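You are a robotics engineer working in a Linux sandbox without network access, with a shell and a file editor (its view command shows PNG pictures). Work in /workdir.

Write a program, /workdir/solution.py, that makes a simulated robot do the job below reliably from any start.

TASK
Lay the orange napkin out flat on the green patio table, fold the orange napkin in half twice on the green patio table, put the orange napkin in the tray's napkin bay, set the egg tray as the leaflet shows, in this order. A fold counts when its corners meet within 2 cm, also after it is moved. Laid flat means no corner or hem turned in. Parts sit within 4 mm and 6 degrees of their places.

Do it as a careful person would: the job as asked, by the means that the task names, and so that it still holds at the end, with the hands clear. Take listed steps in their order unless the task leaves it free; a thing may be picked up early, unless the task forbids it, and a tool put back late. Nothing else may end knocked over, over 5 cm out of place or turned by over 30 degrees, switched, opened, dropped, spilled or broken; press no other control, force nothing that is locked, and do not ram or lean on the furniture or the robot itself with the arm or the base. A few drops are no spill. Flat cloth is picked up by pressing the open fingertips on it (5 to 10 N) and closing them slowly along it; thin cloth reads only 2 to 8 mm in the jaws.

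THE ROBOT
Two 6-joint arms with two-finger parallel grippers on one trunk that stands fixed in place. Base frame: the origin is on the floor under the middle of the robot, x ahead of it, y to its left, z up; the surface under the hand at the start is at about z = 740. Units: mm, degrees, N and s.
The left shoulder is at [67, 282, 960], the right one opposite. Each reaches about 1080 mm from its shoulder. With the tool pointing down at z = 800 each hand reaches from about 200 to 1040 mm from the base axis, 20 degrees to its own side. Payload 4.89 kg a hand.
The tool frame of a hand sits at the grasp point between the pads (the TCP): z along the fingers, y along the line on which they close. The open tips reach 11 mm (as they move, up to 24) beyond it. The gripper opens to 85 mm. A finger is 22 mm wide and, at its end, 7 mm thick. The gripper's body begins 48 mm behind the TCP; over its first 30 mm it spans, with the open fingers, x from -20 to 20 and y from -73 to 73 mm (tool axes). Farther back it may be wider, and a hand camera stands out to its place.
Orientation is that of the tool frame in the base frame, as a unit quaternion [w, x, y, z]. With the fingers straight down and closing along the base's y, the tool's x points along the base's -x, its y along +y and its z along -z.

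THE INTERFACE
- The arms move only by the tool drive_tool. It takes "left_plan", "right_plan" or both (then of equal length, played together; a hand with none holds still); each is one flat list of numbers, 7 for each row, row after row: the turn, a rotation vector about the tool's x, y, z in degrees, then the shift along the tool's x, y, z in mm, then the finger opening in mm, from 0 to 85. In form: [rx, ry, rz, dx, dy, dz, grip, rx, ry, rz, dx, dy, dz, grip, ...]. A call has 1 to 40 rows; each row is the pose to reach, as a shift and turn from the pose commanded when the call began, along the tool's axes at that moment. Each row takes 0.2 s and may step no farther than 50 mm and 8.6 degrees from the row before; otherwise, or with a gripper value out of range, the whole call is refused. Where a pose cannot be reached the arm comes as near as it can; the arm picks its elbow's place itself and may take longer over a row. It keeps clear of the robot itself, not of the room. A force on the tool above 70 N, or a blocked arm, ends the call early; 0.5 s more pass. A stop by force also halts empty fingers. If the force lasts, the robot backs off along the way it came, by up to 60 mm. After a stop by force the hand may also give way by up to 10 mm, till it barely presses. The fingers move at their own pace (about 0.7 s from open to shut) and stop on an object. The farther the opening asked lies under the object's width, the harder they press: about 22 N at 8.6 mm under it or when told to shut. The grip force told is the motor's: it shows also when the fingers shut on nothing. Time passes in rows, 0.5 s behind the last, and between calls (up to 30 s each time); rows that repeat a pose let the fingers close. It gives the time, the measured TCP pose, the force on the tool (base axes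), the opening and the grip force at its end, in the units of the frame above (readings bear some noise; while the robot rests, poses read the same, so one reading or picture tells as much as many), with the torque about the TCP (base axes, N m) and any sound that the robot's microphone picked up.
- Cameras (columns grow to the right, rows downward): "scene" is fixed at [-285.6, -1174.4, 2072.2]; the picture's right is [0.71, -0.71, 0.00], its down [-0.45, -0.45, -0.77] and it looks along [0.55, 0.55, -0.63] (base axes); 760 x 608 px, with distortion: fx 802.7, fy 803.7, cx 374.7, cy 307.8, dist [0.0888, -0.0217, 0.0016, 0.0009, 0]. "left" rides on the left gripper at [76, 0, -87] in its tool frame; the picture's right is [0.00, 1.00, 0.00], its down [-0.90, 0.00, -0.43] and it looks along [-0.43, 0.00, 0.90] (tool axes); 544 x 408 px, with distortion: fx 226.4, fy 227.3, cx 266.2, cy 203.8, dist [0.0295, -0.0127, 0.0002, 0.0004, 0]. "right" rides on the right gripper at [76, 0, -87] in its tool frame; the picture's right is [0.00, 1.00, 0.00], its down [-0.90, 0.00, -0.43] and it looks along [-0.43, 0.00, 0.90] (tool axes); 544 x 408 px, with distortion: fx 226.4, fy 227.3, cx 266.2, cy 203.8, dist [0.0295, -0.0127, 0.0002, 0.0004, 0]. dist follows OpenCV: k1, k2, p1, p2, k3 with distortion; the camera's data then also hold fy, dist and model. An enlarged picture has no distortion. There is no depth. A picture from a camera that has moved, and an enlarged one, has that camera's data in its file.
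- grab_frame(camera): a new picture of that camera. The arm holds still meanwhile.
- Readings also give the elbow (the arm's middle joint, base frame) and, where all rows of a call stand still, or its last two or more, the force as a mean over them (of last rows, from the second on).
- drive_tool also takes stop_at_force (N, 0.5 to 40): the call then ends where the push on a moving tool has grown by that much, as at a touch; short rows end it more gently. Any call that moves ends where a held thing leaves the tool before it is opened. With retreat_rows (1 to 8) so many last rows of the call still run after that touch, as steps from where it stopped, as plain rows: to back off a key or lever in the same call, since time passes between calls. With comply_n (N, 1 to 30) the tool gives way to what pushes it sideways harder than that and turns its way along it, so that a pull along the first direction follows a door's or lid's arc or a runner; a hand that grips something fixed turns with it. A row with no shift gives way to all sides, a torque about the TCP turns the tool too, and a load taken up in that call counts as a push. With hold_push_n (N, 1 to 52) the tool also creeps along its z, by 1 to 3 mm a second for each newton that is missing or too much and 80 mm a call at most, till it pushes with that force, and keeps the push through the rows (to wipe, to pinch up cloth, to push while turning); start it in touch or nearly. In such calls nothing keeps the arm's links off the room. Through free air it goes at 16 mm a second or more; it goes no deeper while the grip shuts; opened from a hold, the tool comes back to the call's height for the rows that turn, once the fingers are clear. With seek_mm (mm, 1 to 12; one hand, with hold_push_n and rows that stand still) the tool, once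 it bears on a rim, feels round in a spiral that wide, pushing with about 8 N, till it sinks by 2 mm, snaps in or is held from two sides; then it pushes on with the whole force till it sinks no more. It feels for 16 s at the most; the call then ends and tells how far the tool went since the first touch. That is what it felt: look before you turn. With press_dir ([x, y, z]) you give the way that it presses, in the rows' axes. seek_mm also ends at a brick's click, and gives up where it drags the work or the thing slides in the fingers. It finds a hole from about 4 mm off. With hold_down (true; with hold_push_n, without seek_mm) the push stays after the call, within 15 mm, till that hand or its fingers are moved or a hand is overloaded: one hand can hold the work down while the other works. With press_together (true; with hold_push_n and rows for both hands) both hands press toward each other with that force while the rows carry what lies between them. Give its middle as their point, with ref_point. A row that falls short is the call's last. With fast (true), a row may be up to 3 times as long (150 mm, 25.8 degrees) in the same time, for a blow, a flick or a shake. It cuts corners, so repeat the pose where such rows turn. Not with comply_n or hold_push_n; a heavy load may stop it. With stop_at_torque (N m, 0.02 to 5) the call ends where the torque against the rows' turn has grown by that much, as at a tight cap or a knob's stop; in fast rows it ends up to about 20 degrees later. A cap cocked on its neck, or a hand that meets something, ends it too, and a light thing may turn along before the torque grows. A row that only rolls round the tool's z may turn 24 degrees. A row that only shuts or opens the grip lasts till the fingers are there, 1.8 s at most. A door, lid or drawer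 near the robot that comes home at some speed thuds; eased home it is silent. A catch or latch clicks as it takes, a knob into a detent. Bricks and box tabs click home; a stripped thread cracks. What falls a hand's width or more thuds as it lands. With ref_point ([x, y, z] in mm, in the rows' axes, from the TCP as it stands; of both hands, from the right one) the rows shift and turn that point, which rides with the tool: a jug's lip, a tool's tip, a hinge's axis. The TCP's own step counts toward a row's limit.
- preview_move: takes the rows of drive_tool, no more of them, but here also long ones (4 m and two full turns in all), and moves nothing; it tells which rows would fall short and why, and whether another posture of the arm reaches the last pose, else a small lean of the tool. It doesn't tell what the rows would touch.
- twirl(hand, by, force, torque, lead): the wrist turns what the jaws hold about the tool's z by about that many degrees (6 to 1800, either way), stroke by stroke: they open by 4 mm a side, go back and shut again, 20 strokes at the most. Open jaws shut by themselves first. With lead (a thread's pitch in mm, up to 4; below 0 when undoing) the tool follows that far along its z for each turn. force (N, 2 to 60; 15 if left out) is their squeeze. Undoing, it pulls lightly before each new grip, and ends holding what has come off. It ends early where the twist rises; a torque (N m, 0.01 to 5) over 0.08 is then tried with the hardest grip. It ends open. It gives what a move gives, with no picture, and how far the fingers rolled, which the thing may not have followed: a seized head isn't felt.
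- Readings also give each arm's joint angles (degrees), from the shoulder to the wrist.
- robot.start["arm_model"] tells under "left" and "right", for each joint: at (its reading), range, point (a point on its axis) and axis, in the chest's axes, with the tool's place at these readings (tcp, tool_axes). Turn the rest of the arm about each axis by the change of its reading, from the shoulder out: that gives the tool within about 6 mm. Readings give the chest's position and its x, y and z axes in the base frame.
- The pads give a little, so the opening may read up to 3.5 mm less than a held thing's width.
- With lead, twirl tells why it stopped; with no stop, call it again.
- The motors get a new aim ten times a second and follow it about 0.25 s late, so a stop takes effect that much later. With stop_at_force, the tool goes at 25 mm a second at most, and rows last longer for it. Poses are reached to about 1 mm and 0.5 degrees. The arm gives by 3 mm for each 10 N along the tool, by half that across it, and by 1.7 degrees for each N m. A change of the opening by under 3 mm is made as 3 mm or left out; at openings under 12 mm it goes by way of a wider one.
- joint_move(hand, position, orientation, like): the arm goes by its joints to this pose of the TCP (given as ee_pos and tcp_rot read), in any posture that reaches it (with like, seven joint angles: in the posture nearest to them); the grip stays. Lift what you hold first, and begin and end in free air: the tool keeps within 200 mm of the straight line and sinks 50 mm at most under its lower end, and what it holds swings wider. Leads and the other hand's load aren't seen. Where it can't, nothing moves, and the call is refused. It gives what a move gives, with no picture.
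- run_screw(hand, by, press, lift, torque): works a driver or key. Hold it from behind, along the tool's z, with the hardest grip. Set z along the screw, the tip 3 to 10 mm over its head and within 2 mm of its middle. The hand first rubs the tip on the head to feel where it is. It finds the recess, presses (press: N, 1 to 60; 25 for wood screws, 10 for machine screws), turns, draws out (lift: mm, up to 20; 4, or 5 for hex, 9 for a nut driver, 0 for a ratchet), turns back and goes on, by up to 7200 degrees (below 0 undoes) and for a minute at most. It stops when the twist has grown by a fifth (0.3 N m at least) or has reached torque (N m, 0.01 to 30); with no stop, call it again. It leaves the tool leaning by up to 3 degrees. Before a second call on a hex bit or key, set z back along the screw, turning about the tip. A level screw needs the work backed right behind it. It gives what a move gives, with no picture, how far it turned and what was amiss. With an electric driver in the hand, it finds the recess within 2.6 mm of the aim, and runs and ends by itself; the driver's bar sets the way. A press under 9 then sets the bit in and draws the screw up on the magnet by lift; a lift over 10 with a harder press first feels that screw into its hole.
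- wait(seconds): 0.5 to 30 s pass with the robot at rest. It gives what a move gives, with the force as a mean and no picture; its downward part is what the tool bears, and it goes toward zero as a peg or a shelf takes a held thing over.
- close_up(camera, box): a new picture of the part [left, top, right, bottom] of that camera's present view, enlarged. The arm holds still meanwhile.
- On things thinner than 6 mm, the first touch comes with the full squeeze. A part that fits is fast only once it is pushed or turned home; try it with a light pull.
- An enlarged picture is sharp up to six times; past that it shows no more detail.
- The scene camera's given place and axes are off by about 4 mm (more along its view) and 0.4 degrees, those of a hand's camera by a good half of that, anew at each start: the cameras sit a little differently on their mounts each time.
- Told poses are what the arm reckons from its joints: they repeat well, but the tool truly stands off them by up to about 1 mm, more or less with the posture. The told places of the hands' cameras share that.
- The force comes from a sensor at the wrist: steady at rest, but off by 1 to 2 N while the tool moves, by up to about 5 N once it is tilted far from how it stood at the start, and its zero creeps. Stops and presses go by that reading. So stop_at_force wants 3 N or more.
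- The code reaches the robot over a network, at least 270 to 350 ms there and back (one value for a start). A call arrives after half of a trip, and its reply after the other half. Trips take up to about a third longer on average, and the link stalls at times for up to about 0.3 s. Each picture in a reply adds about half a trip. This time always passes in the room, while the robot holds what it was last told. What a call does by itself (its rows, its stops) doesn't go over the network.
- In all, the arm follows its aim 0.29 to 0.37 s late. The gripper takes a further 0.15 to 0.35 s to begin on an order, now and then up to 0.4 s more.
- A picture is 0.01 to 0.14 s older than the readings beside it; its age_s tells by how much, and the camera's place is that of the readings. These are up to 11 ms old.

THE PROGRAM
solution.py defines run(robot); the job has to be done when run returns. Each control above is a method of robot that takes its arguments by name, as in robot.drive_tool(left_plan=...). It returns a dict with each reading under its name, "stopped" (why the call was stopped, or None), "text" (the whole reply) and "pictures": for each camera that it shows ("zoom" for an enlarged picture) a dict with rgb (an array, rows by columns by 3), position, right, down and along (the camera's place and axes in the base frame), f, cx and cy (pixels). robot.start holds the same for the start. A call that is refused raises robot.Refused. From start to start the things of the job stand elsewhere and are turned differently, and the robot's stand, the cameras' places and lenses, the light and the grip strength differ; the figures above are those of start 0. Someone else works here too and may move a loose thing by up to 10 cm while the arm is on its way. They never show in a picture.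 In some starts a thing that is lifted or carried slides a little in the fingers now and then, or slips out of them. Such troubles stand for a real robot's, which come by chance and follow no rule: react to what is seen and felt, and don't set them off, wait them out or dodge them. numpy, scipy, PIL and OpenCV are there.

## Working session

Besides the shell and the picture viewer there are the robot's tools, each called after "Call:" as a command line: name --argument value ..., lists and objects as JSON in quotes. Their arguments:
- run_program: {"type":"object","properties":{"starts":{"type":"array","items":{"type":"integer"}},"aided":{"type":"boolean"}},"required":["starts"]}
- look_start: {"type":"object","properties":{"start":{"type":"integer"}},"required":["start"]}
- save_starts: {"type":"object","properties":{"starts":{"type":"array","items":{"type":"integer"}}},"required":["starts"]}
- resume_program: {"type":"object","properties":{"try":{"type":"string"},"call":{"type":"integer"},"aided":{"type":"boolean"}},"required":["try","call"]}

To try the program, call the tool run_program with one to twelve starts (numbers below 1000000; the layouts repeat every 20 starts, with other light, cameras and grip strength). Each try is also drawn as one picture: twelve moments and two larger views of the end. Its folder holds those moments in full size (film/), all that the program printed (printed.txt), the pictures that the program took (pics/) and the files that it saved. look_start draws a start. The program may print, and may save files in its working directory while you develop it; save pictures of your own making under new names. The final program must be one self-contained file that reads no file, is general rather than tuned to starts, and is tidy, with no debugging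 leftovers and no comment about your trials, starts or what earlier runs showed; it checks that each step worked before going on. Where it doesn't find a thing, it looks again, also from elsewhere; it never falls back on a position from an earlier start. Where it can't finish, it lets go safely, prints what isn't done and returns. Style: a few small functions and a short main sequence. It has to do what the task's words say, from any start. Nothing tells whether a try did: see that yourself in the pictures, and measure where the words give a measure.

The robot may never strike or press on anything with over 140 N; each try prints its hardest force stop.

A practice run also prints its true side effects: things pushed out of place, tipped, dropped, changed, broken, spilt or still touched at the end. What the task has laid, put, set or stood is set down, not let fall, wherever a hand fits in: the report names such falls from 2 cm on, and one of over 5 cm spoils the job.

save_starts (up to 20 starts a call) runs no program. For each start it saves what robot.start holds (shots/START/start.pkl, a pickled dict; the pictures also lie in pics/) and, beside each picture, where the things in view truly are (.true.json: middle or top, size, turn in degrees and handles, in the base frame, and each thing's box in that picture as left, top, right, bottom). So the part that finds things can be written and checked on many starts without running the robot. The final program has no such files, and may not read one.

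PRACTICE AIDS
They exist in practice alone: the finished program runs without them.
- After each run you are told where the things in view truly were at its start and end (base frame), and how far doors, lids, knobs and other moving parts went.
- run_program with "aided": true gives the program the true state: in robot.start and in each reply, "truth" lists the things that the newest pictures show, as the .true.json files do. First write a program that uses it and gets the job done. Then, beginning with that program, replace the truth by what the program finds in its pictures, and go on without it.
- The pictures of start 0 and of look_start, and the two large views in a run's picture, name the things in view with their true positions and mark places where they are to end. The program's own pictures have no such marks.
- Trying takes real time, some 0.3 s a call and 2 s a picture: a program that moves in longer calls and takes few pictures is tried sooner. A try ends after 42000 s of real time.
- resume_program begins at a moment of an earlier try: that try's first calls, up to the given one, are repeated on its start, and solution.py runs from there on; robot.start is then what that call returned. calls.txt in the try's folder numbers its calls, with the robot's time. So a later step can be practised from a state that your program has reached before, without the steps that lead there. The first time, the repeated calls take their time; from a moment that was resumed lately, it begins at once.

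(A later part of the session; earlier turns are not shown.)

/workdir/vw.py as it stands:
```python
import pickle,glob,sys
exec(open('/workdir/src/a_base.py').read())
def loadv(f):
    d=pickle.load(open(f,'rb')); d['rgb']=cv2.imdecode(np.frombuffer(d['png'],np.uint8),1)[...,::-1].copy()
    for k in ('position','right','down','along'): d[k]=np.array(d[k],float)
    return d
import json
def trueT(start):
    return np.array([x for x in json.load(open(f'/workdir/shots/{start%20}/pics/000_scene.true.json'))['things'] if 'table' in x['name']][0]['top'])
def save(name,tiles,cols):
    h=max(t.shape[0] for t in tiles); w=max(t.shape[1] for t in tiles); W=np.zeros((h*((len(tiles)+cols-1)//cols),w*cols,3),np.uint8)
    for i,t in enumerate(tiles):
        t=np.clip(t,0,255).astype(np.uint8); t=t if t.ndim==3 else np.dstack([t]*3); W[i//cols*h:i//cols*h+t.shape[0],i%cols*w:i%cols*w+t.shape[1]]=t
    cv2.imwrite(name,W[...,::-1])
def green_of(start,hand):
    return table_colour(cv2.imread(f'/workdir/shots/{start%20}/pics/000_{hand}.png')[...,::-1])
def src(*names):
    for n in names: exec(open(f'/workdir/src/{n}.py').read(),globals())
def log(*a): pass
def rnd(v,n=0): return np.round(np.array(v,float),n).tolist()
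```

```bash
cd /workdir && wc -l src/*.py && cat src/d_fold.py
```

```text
  340 src/a_base.py
  142 src/b_site.py
  351 src/c_cloth.py
  194 src/d_fold.py
   46 src/dev.py
  357 src/e_parts.py
   26 src/f_main.py
 1456 total


# ---------------------------------------------------------------- folding the napkin

HALF = NAPKIN / 2
ATTEMPTS = 5
WEDGED = 7.0  # jaws this far apart have cloth lying across them, and the lower layer loose


def flap(layers):
    """How far inside an edge the fingertips are when they hold it."""
    return PINCHES[layers][0] - (7 if layers == 1 else 3)


def see_corner(arms, site, hand, sheet, signs):
    """Where a corner of the sheet lies now, or None if the table is bare there."""
    corner = sheet.corners[signs]
    plan = Map(arms.picture(hand, box_points(corner - 55, corner + 55)), corner - 38, corner + 38)
    points = plan.xy[cloth_in(plan, site.tray)] @ sheet.axes.T * signs
    found = points[points.sum(1) > points.sum(1).max() - 30].max(0) * signs @ sheet.axes if len(points) > 200 else None
    log('   corner', hand, signs, len(points), None if found is None else (rnd(found), rnd(found - corner)))
    return found


class Fold:
    """The bringing of the sheet's edge that faces along an axis onto the opposite one.
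    Each hand has its side of that edge, how far from the corner it grips and lands, a yaw and a sideways lean."""

    def __init__(self, sheet, axis, layers, plans):
        self.sheet, self.layers, self.normal = sheet, layers, sheet.axes[axis]
        self.starts, self.ends, self.grips, self.targets, self.splay = {}, {}, {}, {}, {}
        for hand, (side, grips, lands, yaw, splay) in plans.items():
            self.starts[hand], self.ends[hand] = ((side, end) if axis else (end, side) for end in (1, -1))
            self.grips[hand] = (*sheet.spot(self.starts[hand], axis, grips), closing_yaw(self.normal, yaw))
            self.targets[hand] = sheet.spot(self.ends[hand], axis, lands)[0] + flap(layers) * self.normal
            self.splay[hand] = splay * sheet.axes[1 - axis]

    def pose(self, hand, degrees, lean=0):
        """A hand's pose so far along the arc, its fingers leaning more and more with the cloth."""
        point, normal, yaw = self.grips[hand]
        start, end = point - (flap(self.layers) + 6) * normal, self.targets[hand]
        cos, sin = direction(degrees)
        height = 7 + (6 + 4.5 * self.layers) * degrees / 180 + 0.22 * dist(start, end) * (1 - abs(cos) + sin)
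        tip = at((start + end) / 2 + cos * (start - end) / 2, TABLE_Z + height)
        return by_tip(tip, leaning(yaw, self.splay[hand] + lean * np.clip((degrees - 45) / 105, 0, 1) * normal))

    def follow(self, lead):
        """Let the other hand land where it keeps its distance from this one, so that no layer is pulled out of a grip."""
        other = OTHER[lead]
        span = dist(self.grips[lead][0], self.grips[other][0]) - 1
        self.targets[other] = self.targets[lead] + span * unit(self.targets[other] - self.targets[lead])

    def swing(self, arms, first, last):
        """Go along the arc. Gives whether both hands still hold the cloth."""
        leans = {h: next((lean for lean in (36, 30, 24) if spare_reach(h, *self.pose(h, 180, lean)[:2]) < CRAMPED), 18) for h in HANDS}
        steps = np.linspace(first, last, abs(last - first) // 15 + 1)[1:]
        arms.move(*({h: self.pose(h, degrees, leans[h]) for h in HANDS} for degrees in steps), step=20)
        return all(map(arms.holds, HANDS))

    def turn_over(self, arms, site, lead=None):
        """Lift the pinched edge and put it back if a layer stays behind; else lay it on the corners where they lie by then."""
        if lead:
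            self.follow(lead)
        if not self.swing(arms, 0, 45) or any(see_corner(arms, site, h, self.sheet, self.starts[h]) is not None for h in HANDS):
            self.swing(arms, 15, 0)
            return
        if self.swing(arms, 45, 135):
            for hand, signs in self.ends.items():
                corner = see_corner(arms, site, hand, self.sheet, signs)
                if corner is not None and dist(corner, self.sheet.corners[signs]) < 30:
                    self.targets[hand] += corner - self.sheet.corners[signs]
            if lead:
                self.follow(lead)
            self.swing(arms, 135, 180)
        slip_off(arms, HANDS, 40, 0)


def slip_off(arms, hands, opening, rise):
    """Open the leaning hands, shifted toward the upper finger by the rise, and draw them off the cloth along their length."""
    def path(hand):
        closing, along = arms.rotation(hand).apply([[0, 1, 0], [0, 0, 1]])
        opened = arms.position(hand) + rise * np.sign(closing[2]) * closing
        return [opened] * 2 + [opened - 30 * along + height * UP for height in (-5, 35, 85)]
    paths = {h: path(h) for h in hands}
    arms.move({h: (paths[h][0], None, opening) for h in hands}, rest=3)
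    arms.move(*({h: (paths[h][k], None, None) for h in hands} for k in range(1, 5)), step=20)


def first_fold(arms, site, sheet):
    """Bring the far hem onto the near one."""
    fold = Fold(sheet, 0, 1, {h: (SIDE[h], INSET + 2, INSET - 1, -90 * SIDE[h], 0) for h in HANDS})
    if pinch(arms, fold.grips):
        fold.turn_over(arms, site)


def second_fold(arms, site, sheet):
    """Bring the left end onto the right one. The hand at the near corner leans back to make room for the other."""
    near = RIGHT if sheet.middle[1] > 105 else LEFT
    far = OTHER[near]
    fold = Fold(sheet, 1, 2, {near: (-1, 24, 21, 0, 31), far: (1, 24, 20, 0, 0)})
    arms.go(far, *park_pose(far))
    if pinch(arms, {near: fold.grips[near]}, 2) and arms.width(near) < WEDGED:
        arms.move({near: (arms.position(near) + 6 * UP, None, None)}, {near: fold.pose(near, 3)})
        arms.go(far, *pinning(fold.grips[far], 30, 0, 38, 130))
        corner, (point, *rest) = see_corner(arms, site, far, sheet, (1, 1)), fold.grips[far]
        if corner is not None:
            fold.grips[far] = point + corner - sheet.corners[1, 1], *rest
        if pinch(arms, {far: fold.grips[far]}, 2):
            fold.turn_over(arms, site, near)


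def carry_to_bay(arms, site, sheet):
    """Take the folded napkin by its closed corner and draw it over the tray's rim into the bay, so low that its layers stay put."""
    def pose(xy, height, lean, course):
        return {LEFT: by_tip(at(xy, TABLE_Z + height), tool(course - 90, lean, course + 180))}
    point, out = sheet.tip((1, 1))
    if not pinch(arms, {LEFT: (point, out, closing_yaw(out, -45))}, 4):
        return
    start, end, course = arms.position(LEFT)[:2], site.tray.spot((122, 57)), heading(site.tray.axes[0]) + 52
    rim, *last = (end - back * direction(course) for back in (240, 170, 90, 35))
    path = [(start + 30 * unit(rim - start), 50, 20, 60), ((start + rim) / 2 + [0, 30], 60, 20, 75), (rim, 65, 20, 60)]
    path = path * (dist(start, end) > 290) + [stop for stop in zip(last, (75, 65, 40), (20, 20, 25), [course] * 3)
                                              if dist(stop[0], end) < dist(start, end) - 20]
    arms.move(pose(start, max(25, arms.position(LEFT)[2] - TABLE_Z), 5, heading(out)), *(pose(*stop) for stop in path), pose(end, 22, 25, course), step=19)
    slip_off(arms, [LEFT], 28, 7)


def see_bay(arms, site):
    """The sheet as it shows from above the bay, or from above its lane if it isn't there. Notes anew where the tray is."""
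    low, high = site.tray.bay - 250, site.tray.bay + 150
    arms.bring(LEFT, look_pose(arms, LEFT, at(site.tray.bay - [25, 0], TRAY_FLOOR_Z), 420))
    view = arms.picture(LEFT, box_points(low, high))
    site.tray = tray_in(view) or site.tray
    sheet = napkin_in(Map(view, low, high, TRAY_FLOOR_Z + 2), site.tray)
    return sheet if sheet and (sheet.outline > low + 4).all() else see_napkin(arms, site)


def smooth_fold(arms, sheet, axis):
    """Stroke the corners that a fold has brought on top outward."""
    corners = {RIGHT: (-1, -1)} if axis else {h: (-1, SIDE[h]) for h in HANDS}
    stroke(arms, {h: sheet.spot(signs, axis, 15) for h, signs in corners.items()}, 74)
    if axis:
        stroke(arms, {RIGHT: sheet.tip((-1, -1))})
    else:
        stroke(arms, {LEFT: sheet.spot((-1, 1), 0, HALF)}, 74)


def try_fold(arms, site, sheet, axis):
    """Make a fold, again if the sheet was left as it lay. Gives the sheet as it then lies."""
    size = sheet.size
    for _ in range(5):
        (second_fold if axis else first_fold)(arms, site, sheet)
        let_go(arms, site)
        sheet = see_napkin(arms, site)
        if sheet.measures((HALF, HALF if axis else NAPKIN), 30):
            smooth_fold(arms, sheet, axis)
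            return see_napkin(arms, site)
        if not sheet.measures(size, 30):
            break
        stroke(arms, {LEFT: sheet.spot((-1, 1), 1)} if axis else {h: sheet.spot((1, SIDE[h]), 0, 13) for h in HANDS})
        sheet = see_napkin(arms, site)
        if not sheet.neat(axis, 6):
            break
    return sheet


def in_bay(site, sheet):
    return np.abs((sheet.outline - site.tray.bay) @ site.tray.axes.T).max() < BAY_HALF + 3


def try_bay(arms, site, sheet):
    """Put the folded napkin into the bay, again if it is left on the way. Gives the sheet as it then lies."""
    for _ in range(4):
        carry_to_bay(arms, site, sheet)
        let_go(arms, site)
        sheet = see_bay(arms, site)
        if in_bay(site, sheet) or not sheet.measures((HALF, HALF), 16):
            break
    return sheet


def stow_napkin(arms, site):
    """Lay the napkin flat, fold it twice and put it into the bay. Where a step turns out badly, unfold it and begin anew."""
    hint = None
    for attempt in range(ATTEMPTS):
        sheet = try_fold(arms, site, flatten(arms, site, hint), 0)
        if sheet.neat(1, attempt):
            sheet = try_fold(arms, site, sheet, 1)
        if sheet.neat(2, attempt):
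            sheet = try_bay(arms, site, sheet)
        if sheet.neat(2, attempt + 1.5) and in_bay(site, sheet):
            return
        hint = unfold(arms, site, sheet) if attempt < ATTEMPTS - 1 and sheet.area < 0.6 * NAPKIN ** 2 else None
    raise Unfinished("the napkin is not folded and in its bay")
```

```bash
cd /workdir && cat src/c_cloth.py
```

```text
# ---------------------------------------------------------------- seeing and holding the napkin

NAPKIN = 315.0
PINCHES = {1: (28, 0.0, 7), 2: (29, 1.7, 12), 4: (36, 2.1, 14)}  # layers: bite, drop of the outer fingertip, push
CHECK = NAPKIN / 8
INSET = 16.0
STAGES = (((318, 318), ((-1, -1), (-1, 1), (1, -1), (1, 1))),  # after each fold: the outline's size and the corners with a hem on top
          ((162, 321), ((-1, -1), (-1, 1))),
          ((162, 162), ((-1, -1),)))


def cloth_in(plan, tray):
    """Where a map shows the napkin. Its paler hem counts only where it can't be the tray's wood."""
    orange = morph((plan.red > 0.55) & (plan.red - plan.blue > 0.85) & plan.seen, cv2.MORPH_OPEN, 5)
    hem = (plan.red - plan.blue > 0.42) & morph(orange, cv2.MORPH_DILATE, 25) & ~tray.covers(plan.xy, 6)
    return morph(morph(orange | hem, cv2.MORPH_CLOSE, 11), cv2.MORPH_ERODE, 3) & plan.seen


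def napkin_in(plan, tray):
    """The napkin on a map, or None."""
    outlines = plan.blobs(cloth_in(plan, tray), 6000)
    if not outlines:
        return None
    outline = max(outlines, key=area)
    return Sheet(plan, outline if cv2.contourArea(outline.astype(np.float32), True) > 0 else outline[::-1])


def see_napkin(arms, site):
    """The napkin from above. The right hand looks while the left one holds the napkin."""
    low, high = np.array([site.front - 25, site.lane - 260]), np.array([site.front + 450, site.lane + 220])
    busy = arms.holds(LEFT)
    for hand, height, wider in ((RIGHT, 520, 0), (RIGHT, 600, 150)) if busy else ((LEFT, 520, 0), (RIGHT, 560, 150), (LEFT, 600, 300)):
        pose = look_pose(arms, hand, at((low + high) / 2 - [40 * busy, 70 * busy], TABLE_Z), height)
        arms.move({hand: pose}) if busy else arms.bring(hand, pose)
        view = arms.picture(hand, box_points(low - wider, high + wider))
        sheet = napkin_in(Map(view, low - [35, 70 + wider], high + [70, 110 + wider]), site.tray)
        if sheet:
            return sheet
    raise Unfinished("the napkin is not to be seen")


def turning(points):
    edges = np.roll(points, -1, 0) - points
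    angles = np.degrees(np.arctan2(edges[:, 1], edges[:, 0]))
    return wrapped(angles - np.roll(angles, 1))


class Corner:
    """A corner of an outline: its point, and the directions and lengths of the edges that leave it."""

    def __init__(self, points, i):
        self.point = points[i]
        ends = [points[i - 1], points[(i + 1) % len(points)]]
        self.edges = [unit(end - self.point) for end in ends]
        self.lengths = [dist(end, self.point) for end in ends]
        self.angle = 180 - turning(points)[i]
        self.out = unit(self.normal(0) + self.normal(1))
        self.square = math.exp(-((self.angle - 90) / 18) ** 2) * min(1, min(self.lengths) / 60)

    def normal(self, k):
        """The outward normal of edge k."""
        return across(self.edges[k]) * (-1 if k else 1)

    def on_edge(self, k, distance):
        return self.point + distance * self.edges[k], self.normal(k)


def corners_of(outline):
    """The outline's outward corners, without those at which it hardly bends."""
    points = cv2.approxPolyDP(outline.astype(np.float32), 4.0, True)[:, 0].astype(float)
    while len(points) > 4 and np.abs(turning(points)).min() < 20:
        points = np.delete(points, np.abs(turning(points)).argmin(), 0)
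    return [corner for corner in (Corner(points, i) for i in range(len(points))) if corner.angle < 165]


class Sheet:
    """The napkin's anticlockwise outline on a map, taken as a rectangle with axes, sizes and corners, keyed by their signs."""

    def __init__(self, plan, outline):
        ahead = direction((box_of(outline)[3] + 45) % 90 - 45)
        self.plan, self.outline, self.axes = plan, outline, np.array([ahead, across(ahead)])
        local = outline @ self.axes.T
        low, high = local.min(0), local.max(0)
        self.size, self.middle, self.area = high - low, (low + high) / 2 @ self.axes, area(outline)
        hull = cv2.convexHull(outline.astype(np.float32))
        self.dent, self.dent_at = max((cv2.pointPolygonTest(hull, tuple(point), True), tuple(point)) for point in outline[::4])
        self.corners, self.blunt, self.gap = {}, {}, 0.0
        for signs in itertools.product((-1, 1), repeat=2):
            gaps = np.linalg.norm(local - np.where(np.array(signs) > 0, high, low), axis=1)
            corner = (local[gaps < gaps.min() + 35] * signs).max(0) * signs
            self.corners[signs] = corner @ self.axes
            self.gap = max(self.gap, gaps.min())
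            self.blunt[signs] = np.linalg.norm(local - corner, axis=1).min()
        log('   sheet', rnd(self.size), 'area', round(self.area / NAPKIN ** 2, 3), 'gap', round(self.gap), 'blunt', rnd([*self.blunt.values()]), 'turn', round(heading(ahead)), [rnd(c) for c in self.corners.values()])

    def measures(self, size, within):
        """Whether it is a whole rectangle of this size."""
        return max(*np.abs(self.size - size), self.gap / 2, *self.blunt.values()) < within and self.area > np.prod(np.array(size) - 0.7 * within)

    def checks(self, signs):
        """How far inside a corner the top layer ends along each axis, going by its checks, and how regular these are."""
        steps = np.arange(20.0, 99.0)
        xy = self.corners[signs] - np.stack(np.meshgrid(steps, steps, indexing="ij"), -1) * signs @ self.axes
        red = cv2.remap(self.plan.red, ((xy - self.plan.low) / self.plan.cell)[..., ::-1].astype(np.float32), None, cv2.INTER_LINEAR)
        pale = np.clip(np.median(red) - red, 0, 0.3)
        pale = (pale - pale.mean()) / max(pale.std(), 1e-3)
        waves = [max(((lines * np.exp(2j * np.pi * (steps[:, None] - slant * steps) / CHECK)).mean()
                      for slant in np.linspace(-0.2, 0.2, 21)), key=abs) for lines in (pale, pale.T)]
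        return np.angle(waves) / (2 * np.pi) * CHECK, np.abs(waves).min()

    def neat(self, folds, slack=0):
        """Whether it lies smooth after so many folds, with nothing turned in and the top layer's corners on the others."""
        size, tops = STAGES[folds]
        checks = {signs: self.checks(signs) for signs in self.corners}
        short = np.array([checks[signs][0] for signs in tops])
        log('   neat', folds, 'dent', round(self.dent), 'short', rnd(short), 'sc', rnd([100 * c[1] for c in checks.values()]))
        faults = (np.abs(self.size - size).max() - 8, (self.size - short.min(0) - size).max() - 13,
                  self.dent - 10, max(self.blunt.values()) - 11, short.max() - 15, -short.min() - 10)
        return max(faults) < slack and min(regular for _, regular in checks.values()) > 0.24

    def spot(self, signs, axis, inset=INSET):
        """A point near a corner, on the edge that faces along an axis, and that edge's outward normal."""
        return self.corners[signs] - inset * signs[1 - axis] * self.axes[1 - axis], signs[axis] * self.axes[axis]

    def tip(self, signs):
        """A corner's tip and the direction in which it points."""
        out = unit(np.array(signs) @ self.axes)
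        return self.corners[signs] - 5 * out, out


def pinning(grip, bite, drop, width, height):
    """The pose with the inner fingertip a bite inside the grip's edge, and the outer one lower than it by the drop."""
    point, normal, yaw = grip
    slope = drop / (max(width, 8) + 7)
    tip = at(point - (bite - width / 2) * normal, TABLE_Z + height + abs(slope) * (width / 2 + 7))
    return by_tip(tip, leaning(yaw, -math.degrees(slope) * normal), width, width)


def touch_down(arms, hands, pose):
    """Lower the hands through pose(hand, height) till each touches. Gives the heights."""
    if len(hands) > 1:
        arms.move({h: pose(h, 8) for h in hands}, step=5, stop_at_force=5)
    for hand in hands:
        arms.go(hand, *pose(hand, -6), step=4, stop_at_force=3.5)
    return {h: arms.position(h)[2] - pose(h, 0)[0][2] for h in hands}


def pinch(arms, grips, layers=1, deeper=0):
    """For {hand: (point on the edge, outward normal, yaw)}: pin the cloth with one fingertip and draw the other up to it.
    On several layers the tool is leant till both fingers bear alike: the outer one then catches the lowest layer."""
    bite, drop, push = np.add(PINCHES[layers], (deeper, 0, 0)).tolist()
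    opening = bite + 8

    def pose(hand, height, width=opening):
        return pinning(grips[hand], bite, drop, width, height)
    idle = {h: park_pose(h) for h in HANDS if not arms.holds(h)}
    arms.move(*({**idle, **{h: pose(h, height) for h in grips}} for height in (130, 36)), rest=3 * (layers > 1))
    unloaded = {h: arms.load(h) for h in grips}
    floor = touch_down(arms, grips, pose)
    if max(floor.values()) > 16:
        return False
    for hand in [*grips] * 5 if layers > 1 else ():
        arms.play({hand: [pose(hand, floor[hand])] * 6}, hold_push_n=push)
        (force, torque), normal = arms.load(hand) - unloaded[hand], at(grips[hand][1], 0)
        outward = (torque @ np.cross(normal, UP) - 22 * force @ normal) / max(force[2], 3)
        log('   level', round(drop, 2), round(outward), rnd(force, 1))
        if -6 < outward < 13:
            break
        drop += np.clip((4 - outward) / 40, -0.7, 0.7)
        floor[hand] = arms.position(hand)[2] - pose(hand, 0)[0][2]
    widths = [*np.linspace(opening, 0, 9 if layers == 1 else 13)[1:], 0]
    arms.play({h: [pose(h, floor[h], w) for w in widths] for h in grips}, hold_push_n=push)
    arms.move({h: (arms.position(h) + 1.5 * UP, None, None) for h in grips}, rest=2)
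    return all(map(arms.holds, grips))


def stroke(arms, spots, span=54):
    """For {hand: (point on the edge, outward normal)}: pin the cloth with one fingertip and sweep the other out to that edge.
    What is turned up lies down, and no layer is dragged along."""
    def pose(hand, height, width=14):
        return pinning((*spots[hand], closing_yaw(spots[hand][1], -75 * SIDE[hand])), span, -1.0, width, height)
    arms.move({**{h: park_pose(h) for h in HANDS}, **{h: pose(h, 130) for h in spots}}, {h: pose(h, 30) for h in spots})
    floor = touch_down(arms, spots, pose)
    widths = [14, 14, *range(14, span - 3, 4), span - 3, span - 3]
    arms.play({h: [pose(h, floor[h], w) for w in widths] for h in spots}, hold_push_n=6)
    arms.move({h: (arms.position(h) + 130 * UP, None, None) for h in spots})


def let_go(arms, site):
    """Free the hands. What still hangs from them is first laid down on the table."""
    def release(hands):
        if hands:
            low = {h: (at(arms.position(h), min(arms.position(h)[2], TABLE_Z + 80)) if arms.holds(h) else None, None, None) for h in hands}
            high = {h: (at(arms.position(h), max(arms.position(h)[2], LOOK_Z)), None, None) for h in hands}
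            arms.move(low, {h: (None, None, 40) for h in hands}, high, step=30)
            arms.move({h: park_pose(h) for h in hands})
    hanging = [h for h in HANDS if arms.holds(h) and arms.position(h)[2] > TABLE_Z + 170]
    release([h for h in HANDS if h not in hanging and arms.grip[h] < 50])
    if hanging:
        arms.move(*({h: (np.array([site.front + x, site.lane + 130 * SIDE[h] * (len(hanging) - 1), z]), None, None) for h in hanging}
                    for x, z in ((110, 1130), (130, 1000), (270, TABLE_Z + 50))), step=30)
    release(hanging)


# ---------------------------------------------------------------- laying the napkin flat

def take_corner(arms, site, outline, hint, missed):
    """With the left hand, pinch the tip of the napkin that looks most like one of its own corners. Notes a miss."""
    def handy(corner):
        free = not site.tray.covers(corner.point, 30) or np.abs(site.tray.axes @ (corner.point - site.tray.bay)).max() < BAY_HALF - 15
        return free and spare_reach(LEFT, at(corner.point, 880)) > 5 and corner.point[0] > site.front + 5

    def merit(corner):
        near = 0 if hint is None else 1.5 * math.exp(-dist(corner.point, hint) / 30)
        tried = sum(dist(corner.point, point) < 25 for point in missed)
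        return corner.square + near - 0.6 * tried + (180 - corner.angle + dist(corner.point, outline.mean(0))) / 300
    corner = max(filter(handy, corners_of(outline)), key=merit, default=None)
    point, out = (corner.point, corner.out) if corner else (outline.mean(0) + [0, 14], direction(90))
    taken = pinch(arms, {LEFT: (point, out, closing_yaw(out, 0))}, deeper=min(12 * len(missed), 24))
    missed.append(point)
    return taken


def lay_tail(arms, site, yaw, short=False):
    """Hang the napkin from the left hand and draw it out to the left, so that its farthest corner trails. Gives that corner."""
    def pose(out, height, lean):
        return {LEFT: by_tip(np.array([site.front + 125, site.lane + out, TABLE_Z + height]), tool(yaw, lean, -90))}
    lift = 250 if site.tray.covers(arms.position(LEFT)[:2]) and arms.position(LEFT)[2] < LOOK_Z else 60
    arms.move({LEFT: (arms.position(LEFT) + lift * UP, None, None), RIGHT: park_pose(RIGHT)}, pose(20, 400, 35), pose(-20, 500, 50), step=35)
    arms.move(pose(-170, 500, 55), step=25, rest=4)
    path = ((-150, 330, 55), (0, 170, 45), (140, 60, 35)) if short else ((-150, 460, 55), (110, 290, 45), (330, 120, 35))
    arms.move(*(pose(*stop) for stop in path), step=25)
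    return min(corners_of(see_napkin(arms, site).outline), key=lambda c: c.point[1]) if arms.holds(LEFT) else None


def lay_across(arms, site, rotations, span, beyond):
    """Hang the napkin between both hands, draw it taut and drag it over the table's front edge to so far beyond its spot."""
    def poses(x, z, width):
        points = {h: np.array([x, site.lane + SIDE[h] * width / 2, z]) for h in HANDS}
        rise = next(r for r in range(0, 400, 10) if all(spare_reach(h, points[h] + r * UP, rotations[h]) < CRAMPED - 40 for h in HANDS))
        return {h: (points[h] + rise * UP, rotations[h], None) for h in HANDS}
    front, end = site.front, site.spread[0] + beyond
    arms.move({h: (arms.position(h) + 60 * UP, None, None) for h in HANDS}, poses(front + 110, 1090, span - 25), step=35)
    if not all(map(arms.holds, HANDS)):
        return False
    taut = arms.move(poses(front + 110, 1090, span + 14), step=4, stop_at_force=3)
    span = dist(arms.position(LEFT), arms.position(RIGHT)) - (6 if taut else 10)
    path = ((front - 45, 1085), (front - 45, 960), (front + 20, 840), (front + 90, 815), (end - 60, 800), (end, TABLE_Z + 32))
    return all(map(arms.holds, HANDS)) and not arms.move(*(poses(x, z, span) for x, z in path), step=28) and all(map(arms.holds, HANDS))


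def slide_off(arms, hands):
    """Open the hands that hold the far hem low over the table and draw them on, so that the hem falls flat."""
    path = ((0, 0, 0), (30, 0, 6), (36, 25 if len(hands) == 1 else 0, 100))
    arms.move(*({h: (arms.position(h) + shift, None, 30) for h in hands} for shift in path), step=30)


def spread_from_corner(arms, site):
    """With one corner in the left hand, find its neighbour and lay the napkin out by the two. Gives a corner that it saw."""
    for yaw in (0, -125):
        tail = lay_tail(arms, site, yaw)
        if tail is None:
            return None
        log('   tail', rnd(tail.point), round(tail.angle), rnd(tail.lengths), round(dist(tail.point, arms.position(LEFT))))
        length = dist(tail.point, arms.position(LEFT))
        if length < 260:
            tail = lay_tail(arms, site, yaw, short=True)
            return tail and tail.point
        if abs(tail.angle - 90) < 30 or length < 310:
            break
    if abs(tail.angle - 90) > 30 or length < 335:
        return tail.point
    far = int(tail.edges[1][0] > tail.edges[0][0])
    point, normal = tail.on_edge(far, min(75, tail.lengths[far] - 5))
    helper = closing_yaw(normal, 0)
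    if not pinch(arms, {RIGHT: (point, normal, helper)}):
        return tail.point
    if not lay_across(arms, site, {LEFT: tool(yaw, 30, -90), RIGHT: tool(helper, 20, 90)}, 350, 90):
        return None
    slide_off(arms, [RIGHT])
    corner = min(corners_of(see_napkin(arms, site).outline), key=lambda c: c.point[0])
    log('   neighbour', rnd(corner.point), round(corner.angle), rnd(corner.lengths), round(dist(corner.point, arms.position(LEFT))))
    point, normal = corner.on_edge(int(corner.edges[1][1] > corner.edges[0][1]), INSET)
    if not pinch(arms, {RIGHT: (point, normal, closing_yaw(normal, 45))}):
        return corner.point
    if lay_across(arms, site, {LEFT: tool(-90 if yaw else 90, 30, -90), RIGHT: tool(90)}, 272, 130):
        slide_off(arms, HANDS)
    return None


def near_hem(sheet):
    """The left and the right end of the napkin's near hem if that shows whole, or None."""
    if sheet.measures((NAPKIN - 10, NAPKIN), 32):
        return sheet.corners[-1, 1], sheet.corners[-1, -1]
    near = sorted(corners_of(sheet.outline), key=lambda c: c.point[0])[:2]
    if abs(dist(near[0].point, near[1].point) - NAPKIN) < 14 and min(c.square for c in near) > 0.6:
        return sorted((c.point for c in near), key=lambda point: -point[1])
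    return None


def spread_by_hem(arms, site, left, right):
    """Lay the napkin out by the ends of its near hem. That turns it over, and what was tucked under comes on top."""
    along = unit(left - right)
    grips = {h: (end - SIDE[h] * INSET * along, across(along), closing_yaw(across(along), -90 * SIDE[h]))
             for h, end in ((LEFT, left), (RIGHT, right))}
    if pinch(arms, grips) and lay_across(arms, site, {h: tool(-90 * SIDE[h]) for h in HANDS}, 282, 130):
        slide_off(arms, HANDS)


def smooth(arms, site, sheet):
    """Stroke the far hem outward, and then each corner that is not sharp and a hem that curls. Gives the sheet as it then lies."""
    ahead = sheet.axes[0]
    stroke(arms, {h: (sheet.spot((-1, SIDE[h]), 0, 13)[0] + NAPKIN * ahead, ahead) for h in HANDS})
    sheet = see_napkin(arms, site)
    spots = [sheet.tip(signs) for signs, gap in sheet.blunt.items() if gap > 8]
    if sheet.dent > 7:
        outward = max((*sheet.axes, *-sheet.axes), key=lambda axis: axis @ (sheet.dent_at - sheet.middle))
        spots.append((sheet.dent_at + (sheet.dent + 3) * outward, outward))
    for point, normal in spots:
        stroke(arms, {LEFT if point[1] > site.lane else RIGHT: (point, normal)}, 60)
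    return see_napkin(arms, site) if spots else sheet


def unfold(arms, site, sheet):
    """Pinch up the top layer alone near its corner and spread the napkin from there. Gives a corner that it saw."""
    point, out = sheet.tip((-1, -1))
    inside = 12 + np.clip(sheet.checks((-1, -1))[0].max(), 0, 15)
    return spread_from_corner(arms, site) if pinch(arms, {LEFT: (point - inside * out, out, closing_yaw(out, 0))}) else None


def flatten(arms, site, hint=None):
    """Lay the napkin out flat in its lane, beginning at a corner near the hint. Gives the sheet."""
    missed, turned, smoothed = [], 0, 0
    for _ in range(24):
        let_go(arms, site)
        sheet = see_napkin(arms, site)
        if sheet.measures((NAPKIN - 10, NAPKIN), 28) and dist(sheet.middle, site.spread) < 32:
            sheet, smoothed = smooth(arms, site, sheet), smoothed + 1
            if sheet.neat(0, smoothed // 2):
                return sheet
        hem = near_hem(sheet)
        turned = turned + 1 if hem and turned < 3 else 0
        if turned:
            spread_by_hem(arms, site, *hem)
        elif take_corner(arms, site, sheet.outline, hint, missed):
            hint = spread_from_corner(arms, site)
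            if arms.holds(LEFT) or arms.grip[LEFT]:
                missed.clear()
    raise Unfinished("the napkin does not lie flat")
```

```bash
cd /workdir && cat src/a_base.py src/f_main.py src/dev.py e16.py
```

```text
"""Lay the napkin flat, fold it twice, put it in the tray's bay and set the egg tray."""
import itertools
import math

import cv2
import numpy as np
from scipy.ndimage import maximum_filter1d
from scipy.optimize import least_squares
from scipy.spatial.transform import Rotation

LEFT, RIGHT = "left", "right"
HANDS = (LEFT, RIGHT)
SIDE = {LEFT: 1, RIGHT: -1}
OTHER = {LEFT: RIGHT, RIGHT: LEFT}
TABLE_Z = 740.0
OPEN = 85.0
CRAMPED = 640.0  # with more reach than this to spare, an arm is folded up as far as it goes
UP = np.array([0.0, 0.0, 1.0])
EDGE_SAMPLES = 90


class Unfinished(Exception):
    """A step of the job could not be done."""


# ---------------------------------------------------------------- geometry

def unit(v):
    return np.asarray(v, float) / max(np.linalg.norm(v), 1e-9)


def heading(v):
    return math.degrees(math.atan2(v[1], v[0]))


def direction(degrees):
    return np.array([math.cos(math.radians(degrees)), math.sin(math.radians(degrees))])


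def across(v):
    return np.array([-v[1], v[0]])


def at(xy, z):
    return np.insert(np.asarray(xy, float)[..., :2], 2, z, axis=-1)


def dist(a, b):
    return float(np.linalg.norm(np.asarray(a, float)[:2] - np.asarray(b, float)[:2]))


def tool(yaw=0.0, lean=0.0, toward=0.0):
    """Fingers down, then leaning their tips toward a heading. At yaw 0 they close along y, with the camera behind."""
    tilt = Rotation.from_rotvec(at(lean * direction(toward - 90), 0), degrees=True)
    return tilt * Rotation.from_euler("z", yaw, degrees=True) * Rotation.from_quat([0, 1, 0, 0])


def leaning(yaw, lean):
    """The same, with the lean as a level vector in degrees."""
    return tool(yaw, float(np.linalg.norm(lean)), heading(lean))


def wrapped(degrees):
    return (degrees + 180) % 360 - 180


def closing_yaw(line, near):
    """The yaw nearest to `near` at which the fingers close along `line`."""
    return (heading(line) - near) % 180 - 90 + near


def tip_length(opening):
    """How far the fingertips stand beyond the TCP."""
    return math.sqrt(57.15 ** 2 - (opening / 2 - 5.5) ** 2) - 32.5


def by_tip(tip, rotation, grip=None, opening=0.0):
    """The pose that brings the fingertips to a point."""
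    return tip - tip_length(opening) * rotation.apply(UP), rotation, grip


def arm_base(hand):
    return np.array([60.0, 420.0 * SIDE[hand], 960.0])


def spare_reach(hand, position, rotation=None):
    """By how many mm the arm could stretch beyond this pose."""
    fingers = -UP if rotation is None else rotation.apply(UP)
    wrist = np.asarray(position, float) - 242 * fingers - arm_base(hand)
    radius = max(np.linalg.norm(wrist[:2]), 140.0)
    out = at(direction(heading(wrist) + SIDE[hand] * math.degrees(math.asin(130 / radius))), 0)
    forward = unit(np.cross(np.cross(out, UP), fingers))
    return 812 - math.hypot((wrist - 100 * forward) @ out, (wrist - 100 * forward)[2])


# ---------------------------------------------------------------- motion

class Arms:
    """Moves the hands through poses in the base frame and keeps the newest readings."""

    def __init__(self, robot):
        self.robot = robot
        self.reading = robot.start
        self.grip = {h: 0.0 if self.reading[h + "_grasp_force"] > 3 else min(OPEN, self.width(h)) for h in HANDS}
        self.mount = {h: mount_of(robot.start, h) for h in HANDS}
        self.mount_error = {h: np.zeros(3) for h in HANDS}
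        self.green = {h: table_colour(robot.start["pictures"][h]["rgb"]) for h in HANDS}

    def position(self, hand):
        return np.array(self.reading[hand + "_ee_pos"], float)

    def rotation(self, hand):
        return Rotation.from_quat(np.roll(self.reading[hand + "_tcp_rot"], -1))

    def width(self, hand):
        return self.reading[hand + "_width"]

    def holds(self, hand):
        return self.grip[hand] < self.width(hand) - 1.0

    def load(self, hand):
        """The force on a hand and its torque about the TCP in N mm."""
        return np.array([self.reading[hand + "_contact_force"], 1000 * np.array(self.reading[hand + "_moment"])])

    def move(self, *stops, step=45.0, rest=0, **options):
        """Go through stops {hand: (position, rotation, grip)}, None keeping a value. Tells why it stopped early."""
        hands = [h for h in HANDS if any(h in stop for stop in stops)]
        now = {h: (self.position(h), self.rotation(h), self.grip[h]) for h in hands}
        rows = {h: [] for h in hands}
        for stop in stops:
            aim = {h: [old if new is None else new for new, old in zip(stop.get(h, now[h]), now[h])] for h in hands}
            turn = {h: self.blend(now[h][1], aim[h][1]) for h in hands}
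            count = math.ceil(max(max(np.linalg.norm(aim[h][0] - now[h][0]) / step, turn[h][1] / 7.5, 1) for h in hands))
            for h, k in itertools.product(hands, range(1, count + 1)):
                a = k / count
                rows[h].append((now[h][0] + a * (aim[h][0] - now[h][0]), turn[h][0](a), now[h][2] + a * (aim[h][2] - now[h][2])))
            now = aim
        return self.play({h: r + r[-1:] * rest for h, r in rows.items()}, **options)

    @staticmethod
    def blend(start, end):
        """A blend of two orientations whose yaw never passes the wrist's end stop, and its length in degrees."""
        def split(rotation):
            lean = Rotation.align_vectors([rotation.apply(UP)], [-UP])[0]
            return np.array([*lean.as_rotvec(degrees=True)[:2], heading(-(lean.inv() * rotation).apply([1, 0, 0]))])
        a, b = split(start), split(end)

        def blend(t):
            x, y, yaw = a + t * (b - a)
            return Rotation.from_rotvec([x, y, 0], degrees=True) * tool(yaw)
        steps = [(blend(t / 8).inv() * blend((t + 1) / 8)).magnitude() for t in range(8)]
        return blend, math.degrees(8 * max(steps))

    def play(self, rows, **options):
        """Drive the rows {hand: [(position, rotation, grip), ...]} as they are."""
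        for first in range(0, len(next(iter(rows.values()))), 40):
            plans = {}
            for hand, poses in rows.items():
                origin, back = self.position(hand), self.rotation(hand).inv()
                if first and np.linalg.norm(poses[first - 1][0] - origin) > 4:
                    return "fell short"
                plans[hand + "_plan"] = [float(v) for p, r, g in poses[first:first + 40]
                                         for v in (*(back * r).as_rotvec(degrees=True), *back.apply(p - origin), np.clip(g, 0, OPEN))]
            self.reading = self.robot.drive_tool(**plans, **options)
            for hand in rows:
                self.grip[hand] = plans[hand + "_plan"][-1]
            if self.reading["stopped"]:
                return self.reading["stopped"]
        return None

    def go(self, hand, position=None, rotation=None, grip=None, **options):
        return self.move({hand: (position, rotation, grip)}, **options)

    def bring(self, hand, pose):
        """Move one hand to a pose while the other makes way."""
        return self.move({hand: pose, OTHER[hand]: park_pose(OTHER[hand])})

    def picture(self, hand, points=None):
        """A picture from a hand's camera, enlarged round the points if any are given."""
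        rotation = self.rotation(hand)
        if points is None:
            view = self.robot.grab_frame(camera=hand)["pictures"][hand]
        else:
            size = np.array(self.mount[hand]["rgb"].shape[1::-1])
            pixels = project(self.mount[hand], rotation.inv().apply(points - self.position(hand)))
            low, high = np.clip(pixels.min(0), 0, size - 20), np.clip(pixels.max(0), 20, size)
            view = self.robot.close_up(camera=hand, box=[int(v) for v in (*low, *np.maximum(high, low + 20))])["pictures"]["zoom"]
        return {**view, "position": view["position"] - rotation.apply(self.mount_error[hand]), "green": self.green[hand]}


# ---------------------------------------------------------------- pictures

def mount_of(reading, hand):
    """A hand camera's data in the frame of its tool."""
    view = reading["pictures"][hand]
    back = Rotation.from_quat(np.roll(reading[hand + "_tcp_rot"], -1)).inv()
    axes = {key: back.apply(np.array(view[key])) for key in ("right", "down", "along")}
    return {**view, **axes, "position": back.apply(view["position"] - np.array(reading[hand + "_ee_pos"]))}


def project(view, points):
    """The pixels at which points of the base frame show."""
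    offset = np.asarray(points, float) - view["position"]
    depth = np.maximum(offset @ view["along"], 1.0)
    x, y = np.clip(offset @ view["right"] / depth, -1.7, 1.7), np.clip(offset @ view["down"] / depth, -1.7, 1.7)
    if view.get("dist") is not None:
        k1, k2, p1, p2, k3 = view["dist"]
        r = x * x + y * y
        gain = 1 + r * (k1 + r * (k2 + r * k3))
        x, y = x * gain + 2 * p1 * x * y + p2 * (r + 2 * x * x), y * gain + p1 * (r + 2 * y * y) + 2 * p2 * x * y
    return np.stack([view["f"] * x + view["cx"], view.get("fy", view["f"]) * y + view["cy"]], -1)


def onto(view, points, z):
    """Where the lines of sight to points cross a level plane."""
    rays = points - view["position"]
    return view["position"][:2] + rays[..., :2] * (z - view["position"][2]) / rays[..., 2:]


def shades(rgb):
    """Red over green, blue over green and green itself, as logarithms."""
    red, green, blue = np.moveaxis(np.log(cv2.GaussianBlur(rgb.astype(np.float32), (0, 0), 0.7) + 4), -1, 0)
    return np.dstack([red - green, blue - green, green])


def table_colour(rgb):
    """The shades of the green table in a picture, which take in the camera's colour cast."""
    pixels = shades(rgb).reshape(-1, 3)
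    return np.median(pixels[(pixels[:, 0] < -0.07) & (pixels[:, 1] < 0.05) & (pixels[:, 2] > 3.8)], axis=0)


class Map:
    """A picture laid onto a level plane, rows along x and columns along y, its shades measured from the table's."""

    def __init__(self, view, low, high, z=TABLE_Z, cell=1.0):
        self.low, self.cell = np.array(low[:2], float), cell
        self.xy = np.stack(np.meshgrid(*(np.arange(low[i], high[i], cell) for i in (0, 1)), indexing="ij"), -1)
        pixels = project(view, np.dstack([self.xy, np.full(self.xy.shape[:2], z)])).astype(np.float32)
        self.seen = ((pixels > 1) & (pixels < np.array(view["rgb"].shape[1::-1]) - 2)).all(-1)
        self.red, self.blue, self.light = np.moveaxis(cv2.remap(shades(view["rgb"]), pixels, None, cv2.INTER_LINEAR) - view["green"], -1, 0)
        self.table = self.seen & (np.hypot(self.red, self.blue) < 0.12)
        if self.table.mean() > 0.1:
            self.light -= np.median(self.light[self.table])

    def outline(self, mask):
        contours = cv2.findContours(mask.astype(np.uint8), cv2.RETR_EXTERNAL, cv2.CHAIN_APPROX_NONE)[0]
        return self.low + self.cell * max(contours, key=cv2.contourArea)[:, 0, ::-1]

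    def filled(self, outline):
        cells = np.round(16 * (outline - self.low)[:, ::-1] / self.cell).astype(np.int32)
        return cv2.fillPoly(np.zeros(self.seen.shape, np.uint8), [cells], 1, shift=4) > 0

    def blobs(self, mask, least):
        """The outlines of the mask's pieces that cover at least so many square millimetres."""
        contours = cv2.findContours((mask & self.seen).astype(np.uint8), cv2.RETR_EXTERNAL, cv2.CHAIN_APPROX_NONE)[0]
        return [self.low + self.cell * c[::-1, 0, ::-1] for c in contours if cv2.contourArea(c) * self.cell ** 2 > least]

    def pieces(self, mask, neck):
        """The outlines of the mask's pieces. What is too long for one thing is cut apart at ever wider necks."""
        size = int(neck / self.cell) | 1
        for outline in self.blobs(mask, 170):
            cores = self.blobs(morph(self.filled(outline), cv2.MORPH_ERODE, size), 4) if box_of(outline)[2] > 70 and neck < 36 else []
            parts = [morph(self.filled(core), cv2.MORPH_DILATE, size) for core in cores]
            yield from [piece for part in parts for piece in self.pieces(part, neck + 8)] or [outline]


def area(outline):
    return cv2.contourArea(outline.astype(np.float32))


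def box_of(outline):
    """The middle of the smallest rectangle round an outline, its short and long side, and the long side's heading."""
    middle, (first, second), turn = cv2.minAreaRect(outline.astype(np.float32))
    return np.array(middle), min(first, second), max(first, second), turn + (90 if second > first else 0)


def morph(mask, operation, size):
    disc = cv2.getStructuringElement(cv2.MORPH_ELLIPSE, (size, size))
    return cv2.morphologyEx(mask.astype(np.uint8), operation, disc) > 0


def look_pose(arms, hand, target, height, yaw=0.0):
    """A pose in reach from which the camera has the target in the part of its view that the fingers leave free."""
    mount = arms.mount[hand]
    free = unit(mount["along"] - 0.3 * mount["down"])
    upright = tool(yaw, math.degrees(math.atan2(free[0], free[2])), yaw)
    for pull in range(0, 400, 20):
        eye = at(target[:2] + pull * unit(arm_base(hand)[:2] - target[:2]), target[2] + height)
        rotation = Rotation.align_vectors([unit(target - eye)], [upright.apply(free)])[0] * upright
        position = eye - rotation.apply(mount["position"])
        if spare_reach(hand, position, rotation) > 20:
            break
    return position, rotation, OPEN


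def park_pose(hand):
    return np.array([430.0, 480.0 * SIDE[hand], 1060.0]), tool(), OPEN


def box_points(low, high, z=TABLE_Z):
    return np.array([[x, y, z] for x in (low[0], high[0]) for y in (low[1], high[1])])


def hull_of(view, points):
    """The corners of a convex body's outline in a picture, with the outward normals and lengths of its sides."""
    pixels = project(view, points)
    corners = pixels[cv2.convexHull(pixels.astype(np.float32), returnPoints=False)[:, 0]]
    sides = np.roll(corners, -1, 0) - corners
    lengths = np.linalg.norm(sides, axis=1)
    return corners, sides[:, ::-1] * [1, -1] / np.maximum(lengths, 1e-9)[:, None], lengths


def edges_near(view, image, points, span):
    """The sharpest changes of colour within a span of pixels of a convex body's outline, all round it."""
    corners, normals, lengths = hull_of(view, points)
    run = np.r_[0, lengths.cumsum()]
    places = np.linspace(0, run[-1], EDGE_SAMPLES, endpoint=False)
    spots = np.stack([np.interp(places, run, np.r_[c, c[0]]) for c in corners.T], -1)
    offsets = np.arange(-span - 1, span + 1.01, 0.25)[:, None]
    lines = spots[:, None] + offsets * normals[np.searchsorted(run, places, "right") - 1, None]
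    colours = cv2.remap(image, lines.astype(np.float32), None, cv2.INTER_CUBIC, borderMode=cv2.BORDER_REPLICATE)
    steps = np.linalg.norm(colours[:, 8:] - colours[:, :-8], axis=2)
    best = (steps * np.linspace(1, 2, steps.shape[1])).argmax(1)
    return lines[np.arange(len(lines)), best + 4][(steps.max(1) > 5) & (best > 0) & (best < steps.shape[1] - 1)]


def fit(view, body, start, spans):
    """The values for which body(values) has its outline on the picture's edges, and the share of the outline that has."""
    image = cv2.GaussianBlur(view["rgb"].astype(np.float32), (0, 0), 1.2)
    values = start = np.array(start, float)
    scale = view["f"] / np.linalg.norm(body(values).mean(0) - view["position"])
    for span in spans:
        edges = edges_near(view, image, body(values), span * scale)

        def misses(trial):
            corners, normals, _ = hull_of(view, body(trial))
            return np.r_[((edges[:, None] - corners) * normals).sum(-1).max(1) / scale, 0.05 * (trial - start)]
        result = least_squares(misses, values, bounds=(start - 28, start + 28), loss="cauchy", f_scale=0.2 * span, max_nfev=12)
        values = result.x
    return values, np.sum(np.abs(result.fun[:len(edges)]) < 0.4 * spans[-1]) / EDGE_SAMPLES


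# ---------------------------------------------------------------- the job

def leave(arms, site):
    """Set down whatever is still held and take the hands away."""
    for hand in HANDS:
        if arms.holds(hand) and arms.width(hand) > 10:
            arms.go(hand, at(arms.position(hand), TABLE_Z + 20), step=4, stop_at_force=3)
            withdraw(arms, hand, arms.width(hand) + 15)
    if site:
        let_go(arms, site)
    arms.move({h: park_pose(h) for h in HANDS})


def run(robot):
    arms, site = Arms(robot), None
    try:
        site = Site(arms)
        calibrate_left(arms, site)
        clear_lane(arms, site)
        stow_napkin(arms, site)
        set_tray(arms, site)
    except (Unfinished, robot.Refused) as trouble:
        print("Not finished:", trouble)
    leave(arms, site)


# ================= DEV
import time as _t, pickle as _pk
_LOG = open('log.txt', 'a')
def log(*a): print(*a, file=_LOG, flush=True)
def truth(rep, name): return [t for t in rep.get('truth', []) if t['name'] == name]
def rnd(v, n=0): return np.round(np.array(v, float), n).tolist() if n else np.round(np.array(v, float)).astype(int).tolist()
class Spy:
    def __init__(s, r):
        s.r = r; s.start = dict(r.start); s.Refused = r.Refused; s.n = 0; s.limit = 1e9; s.t0 = _t.time(); s.last_truth = r.start; s.now = r.start
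        if 'left_ee_pos' not in s.start: s.start.update({k: v for k, v in s.wait(seconds=0.5).items() if k != 'pictures'})
        if not all(c in (s.start.get('pictures') or {}) for c in ('left', 'right', 'scene')):
            pics = {}; tr = []
            for c in ('left', 'right', 'scene'):
                rep = s.grab_frame(camera=c); pics[c] = rep['pictures'][c]; tr += rep.get('truth') or []
            s.start['pictures'] = pics; s.start['truth'] = tr
    def __getattr__(s, name):
        def call(**kw):
            if _t.time() - s.t0 > s.limit: s.limit = 1e9; raise Unfinished('dev time limit')
            rep = getattr(s.r, name)(**kw); s.n += 1
            import sys
            f = sys._getframe(1); names = []
            while f and len(names) < 2:
                if f.f_code.co_name not in ('play', 'move', 'go', 'picture', 'wrap', '<lambda>'): names.append(f.f_code.co_name)
                f = f.f_back
            if 'time' in rep:
                s.now = rep
                hs = [h for h in HANDS if h + '_plan' in kw] or HANDS
                log(f"#{s.n} {names[0]} t={rep['time']} r={_t.time()-s.t0:.0f}", *[f"{h[0].upper()}{rnd(rep[h+'_ee_pos'],1)} F{rnd(rep[h+'_contact_force'],1)} w{rep[h+'_width']} g{rep[h+'_grasp_force']}" for h in hs], ('STOP ' + rep['stopped'][:100].replace('the force on the tool changed by as much as was asked','touch').split('; the comm')[0].split('; the c')[0]) if rep['stopped'] else '',
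                    *([str(rnd(truth(rep, 'orange napkin')[0]['own_corners']))] if truth(rep, 'orange napkin') and names[0] not in ('bring', 'release', 'withdraw', 'pick', 'carry', 'lower', 'seat', 'see_lean') else []), *([f"M{rnd(rep[h+'_moment'],2)}" for h in hs] if names[0] == 'pinch' else []),
                    *[l[:200] for l in rep['text'].split('\n') if not any(l.startswith(k) for k in ('time', 'left_', 'right_', 'chest', 'left joints', 'right joints', 'stopped'))])
            else:
                nap = truth(rep, 'orange napkin'); s.last_truth = rep
                log(f"#{s.n} {names[0]} {name}", *([rnd(nap[0]['own_corners']), nap[0]['lies_open'], nap[0]['top_z']] if nap else []))
                for k, p in rep['pictures'].items():
                    near = [(t['name'], rnd(t['centre']), t.get('tilt'), t.get('yaw')) for t in rep.get('truth') or [] if 'tilt' in t and dist(t['centre'], p['position']) < 60]
                    if near and p['position'][2] < 1050: log('   TRUE', *near)
                    d = {a: b for a, b in p.items() if a != 'rgb'}; d['truth'] = rep.get('truth'); d['who'] = names; d['green'] = table_colour(s.start['pictures'][kw['camera']]['rgb']) if 'green' not in s.start and kw['camera'] in (s.start.get('pictures') or {}) else None; d['cam'] = kw.get('camera'); d['tcp'] = {h: (s.now[h + '_ee_pos'], s.now[h + '_tcp_rot']) for h in HANDS}
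                    d['png'] = cv2.imencode('.png', np.ascontiguousarray(p['rgb'][..., ::-1]))[1].tobytes()
                    _pk.dump(d, open(f'v{s.n:03d}.pkl', 'wb'))
            return rep
        return call
def true_T(rep):
    for name, key, off in (('green patio table', 'top', (0, 0)), ('egg tray', 'centre', (-142, 338)), ("tray's napkin bay", 'top', (-81, 338))):
        if truth(rep, name): return np.array([*(np.array(truth(rep, name)[0][key][:2]) - off), 740.0])
def run(robot):
    robot=Spy(robot); arms=Arms(robot)
    site=Site(arms); calibrate_left(arms,site); clear_lane(arms,site)
    robot.limit=4700
    try: stow_napkin(arms,site); print('done')
    except Unfinished as e: log('UNFINISHED',e); print(e)
    robot.limit=1e9; leave(arms,site)
```

```bash
cd /workdir && cat sheets.py | head -40; H=200 ./sheets.py v/a.png 4 032_start37:102 032_start37:124 032_start37:156 032_start37:184 032_start37:223 032_start37:251 032_start37:279 032_start37:307
```

```text
#!/usr/bin/env python
"""sheets.py out cols  run:call ... : top-down maps of napkin views with true corners"""
exec(open('/workdir/vw.py').read()); src('b_site','c_cloth')
tiles=[]
for a in sys.argv[3:]:
    run,n=a.split(':'); d=loadv(f'/workdir/runs/{run}/v{int(n):03d}.pkl')
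    nap=[t for t in d['truth'] if t['name']=='orange napkin'][0]; c=np.array(nap['own_corners']); m=np.array(nap['centre'][:2]) if 'centre' in nap else c[:,:2].mean(0)
    half=int(__import__('os').environ.get('H',0)) or (130 if nap['lies_open']<0.4 else 190); cell=half/190
    xy=np.stack(np.meshgrid(m[0]+half-cell*np.arange(380),m[1]+half-cell*np.arange(380),indexing='ij'),-1)
    px=project(d,np.dstack([xy,np.full((380,380),745.)])).astype(np.float32)
    im=cv2.remap(d['rgb'],px,None,cv2.INTER_CUBIC)
    for i,p in enumerate(c):
        q=d['position']+(p-d['position'])*(745-d['position'][2])/(p[2]-d['position'][2])
        u=(int((m[1]+half-q[1])/cell),int((m[0]+half-q[0])/cell)); cv2.circle(im,u,3,(0,0,255),-1); cv2.putText(im,str(i),(u[0]+3,u[1]-3),0,.4,(0,0,255),1)
    cv2.putText(im,a.replace('_start','/'),(3,14),0,.5,(255,255,255),1); tiles.append(im)
save(sys.argv[1],tiles,int(sys.argv[2]))
```

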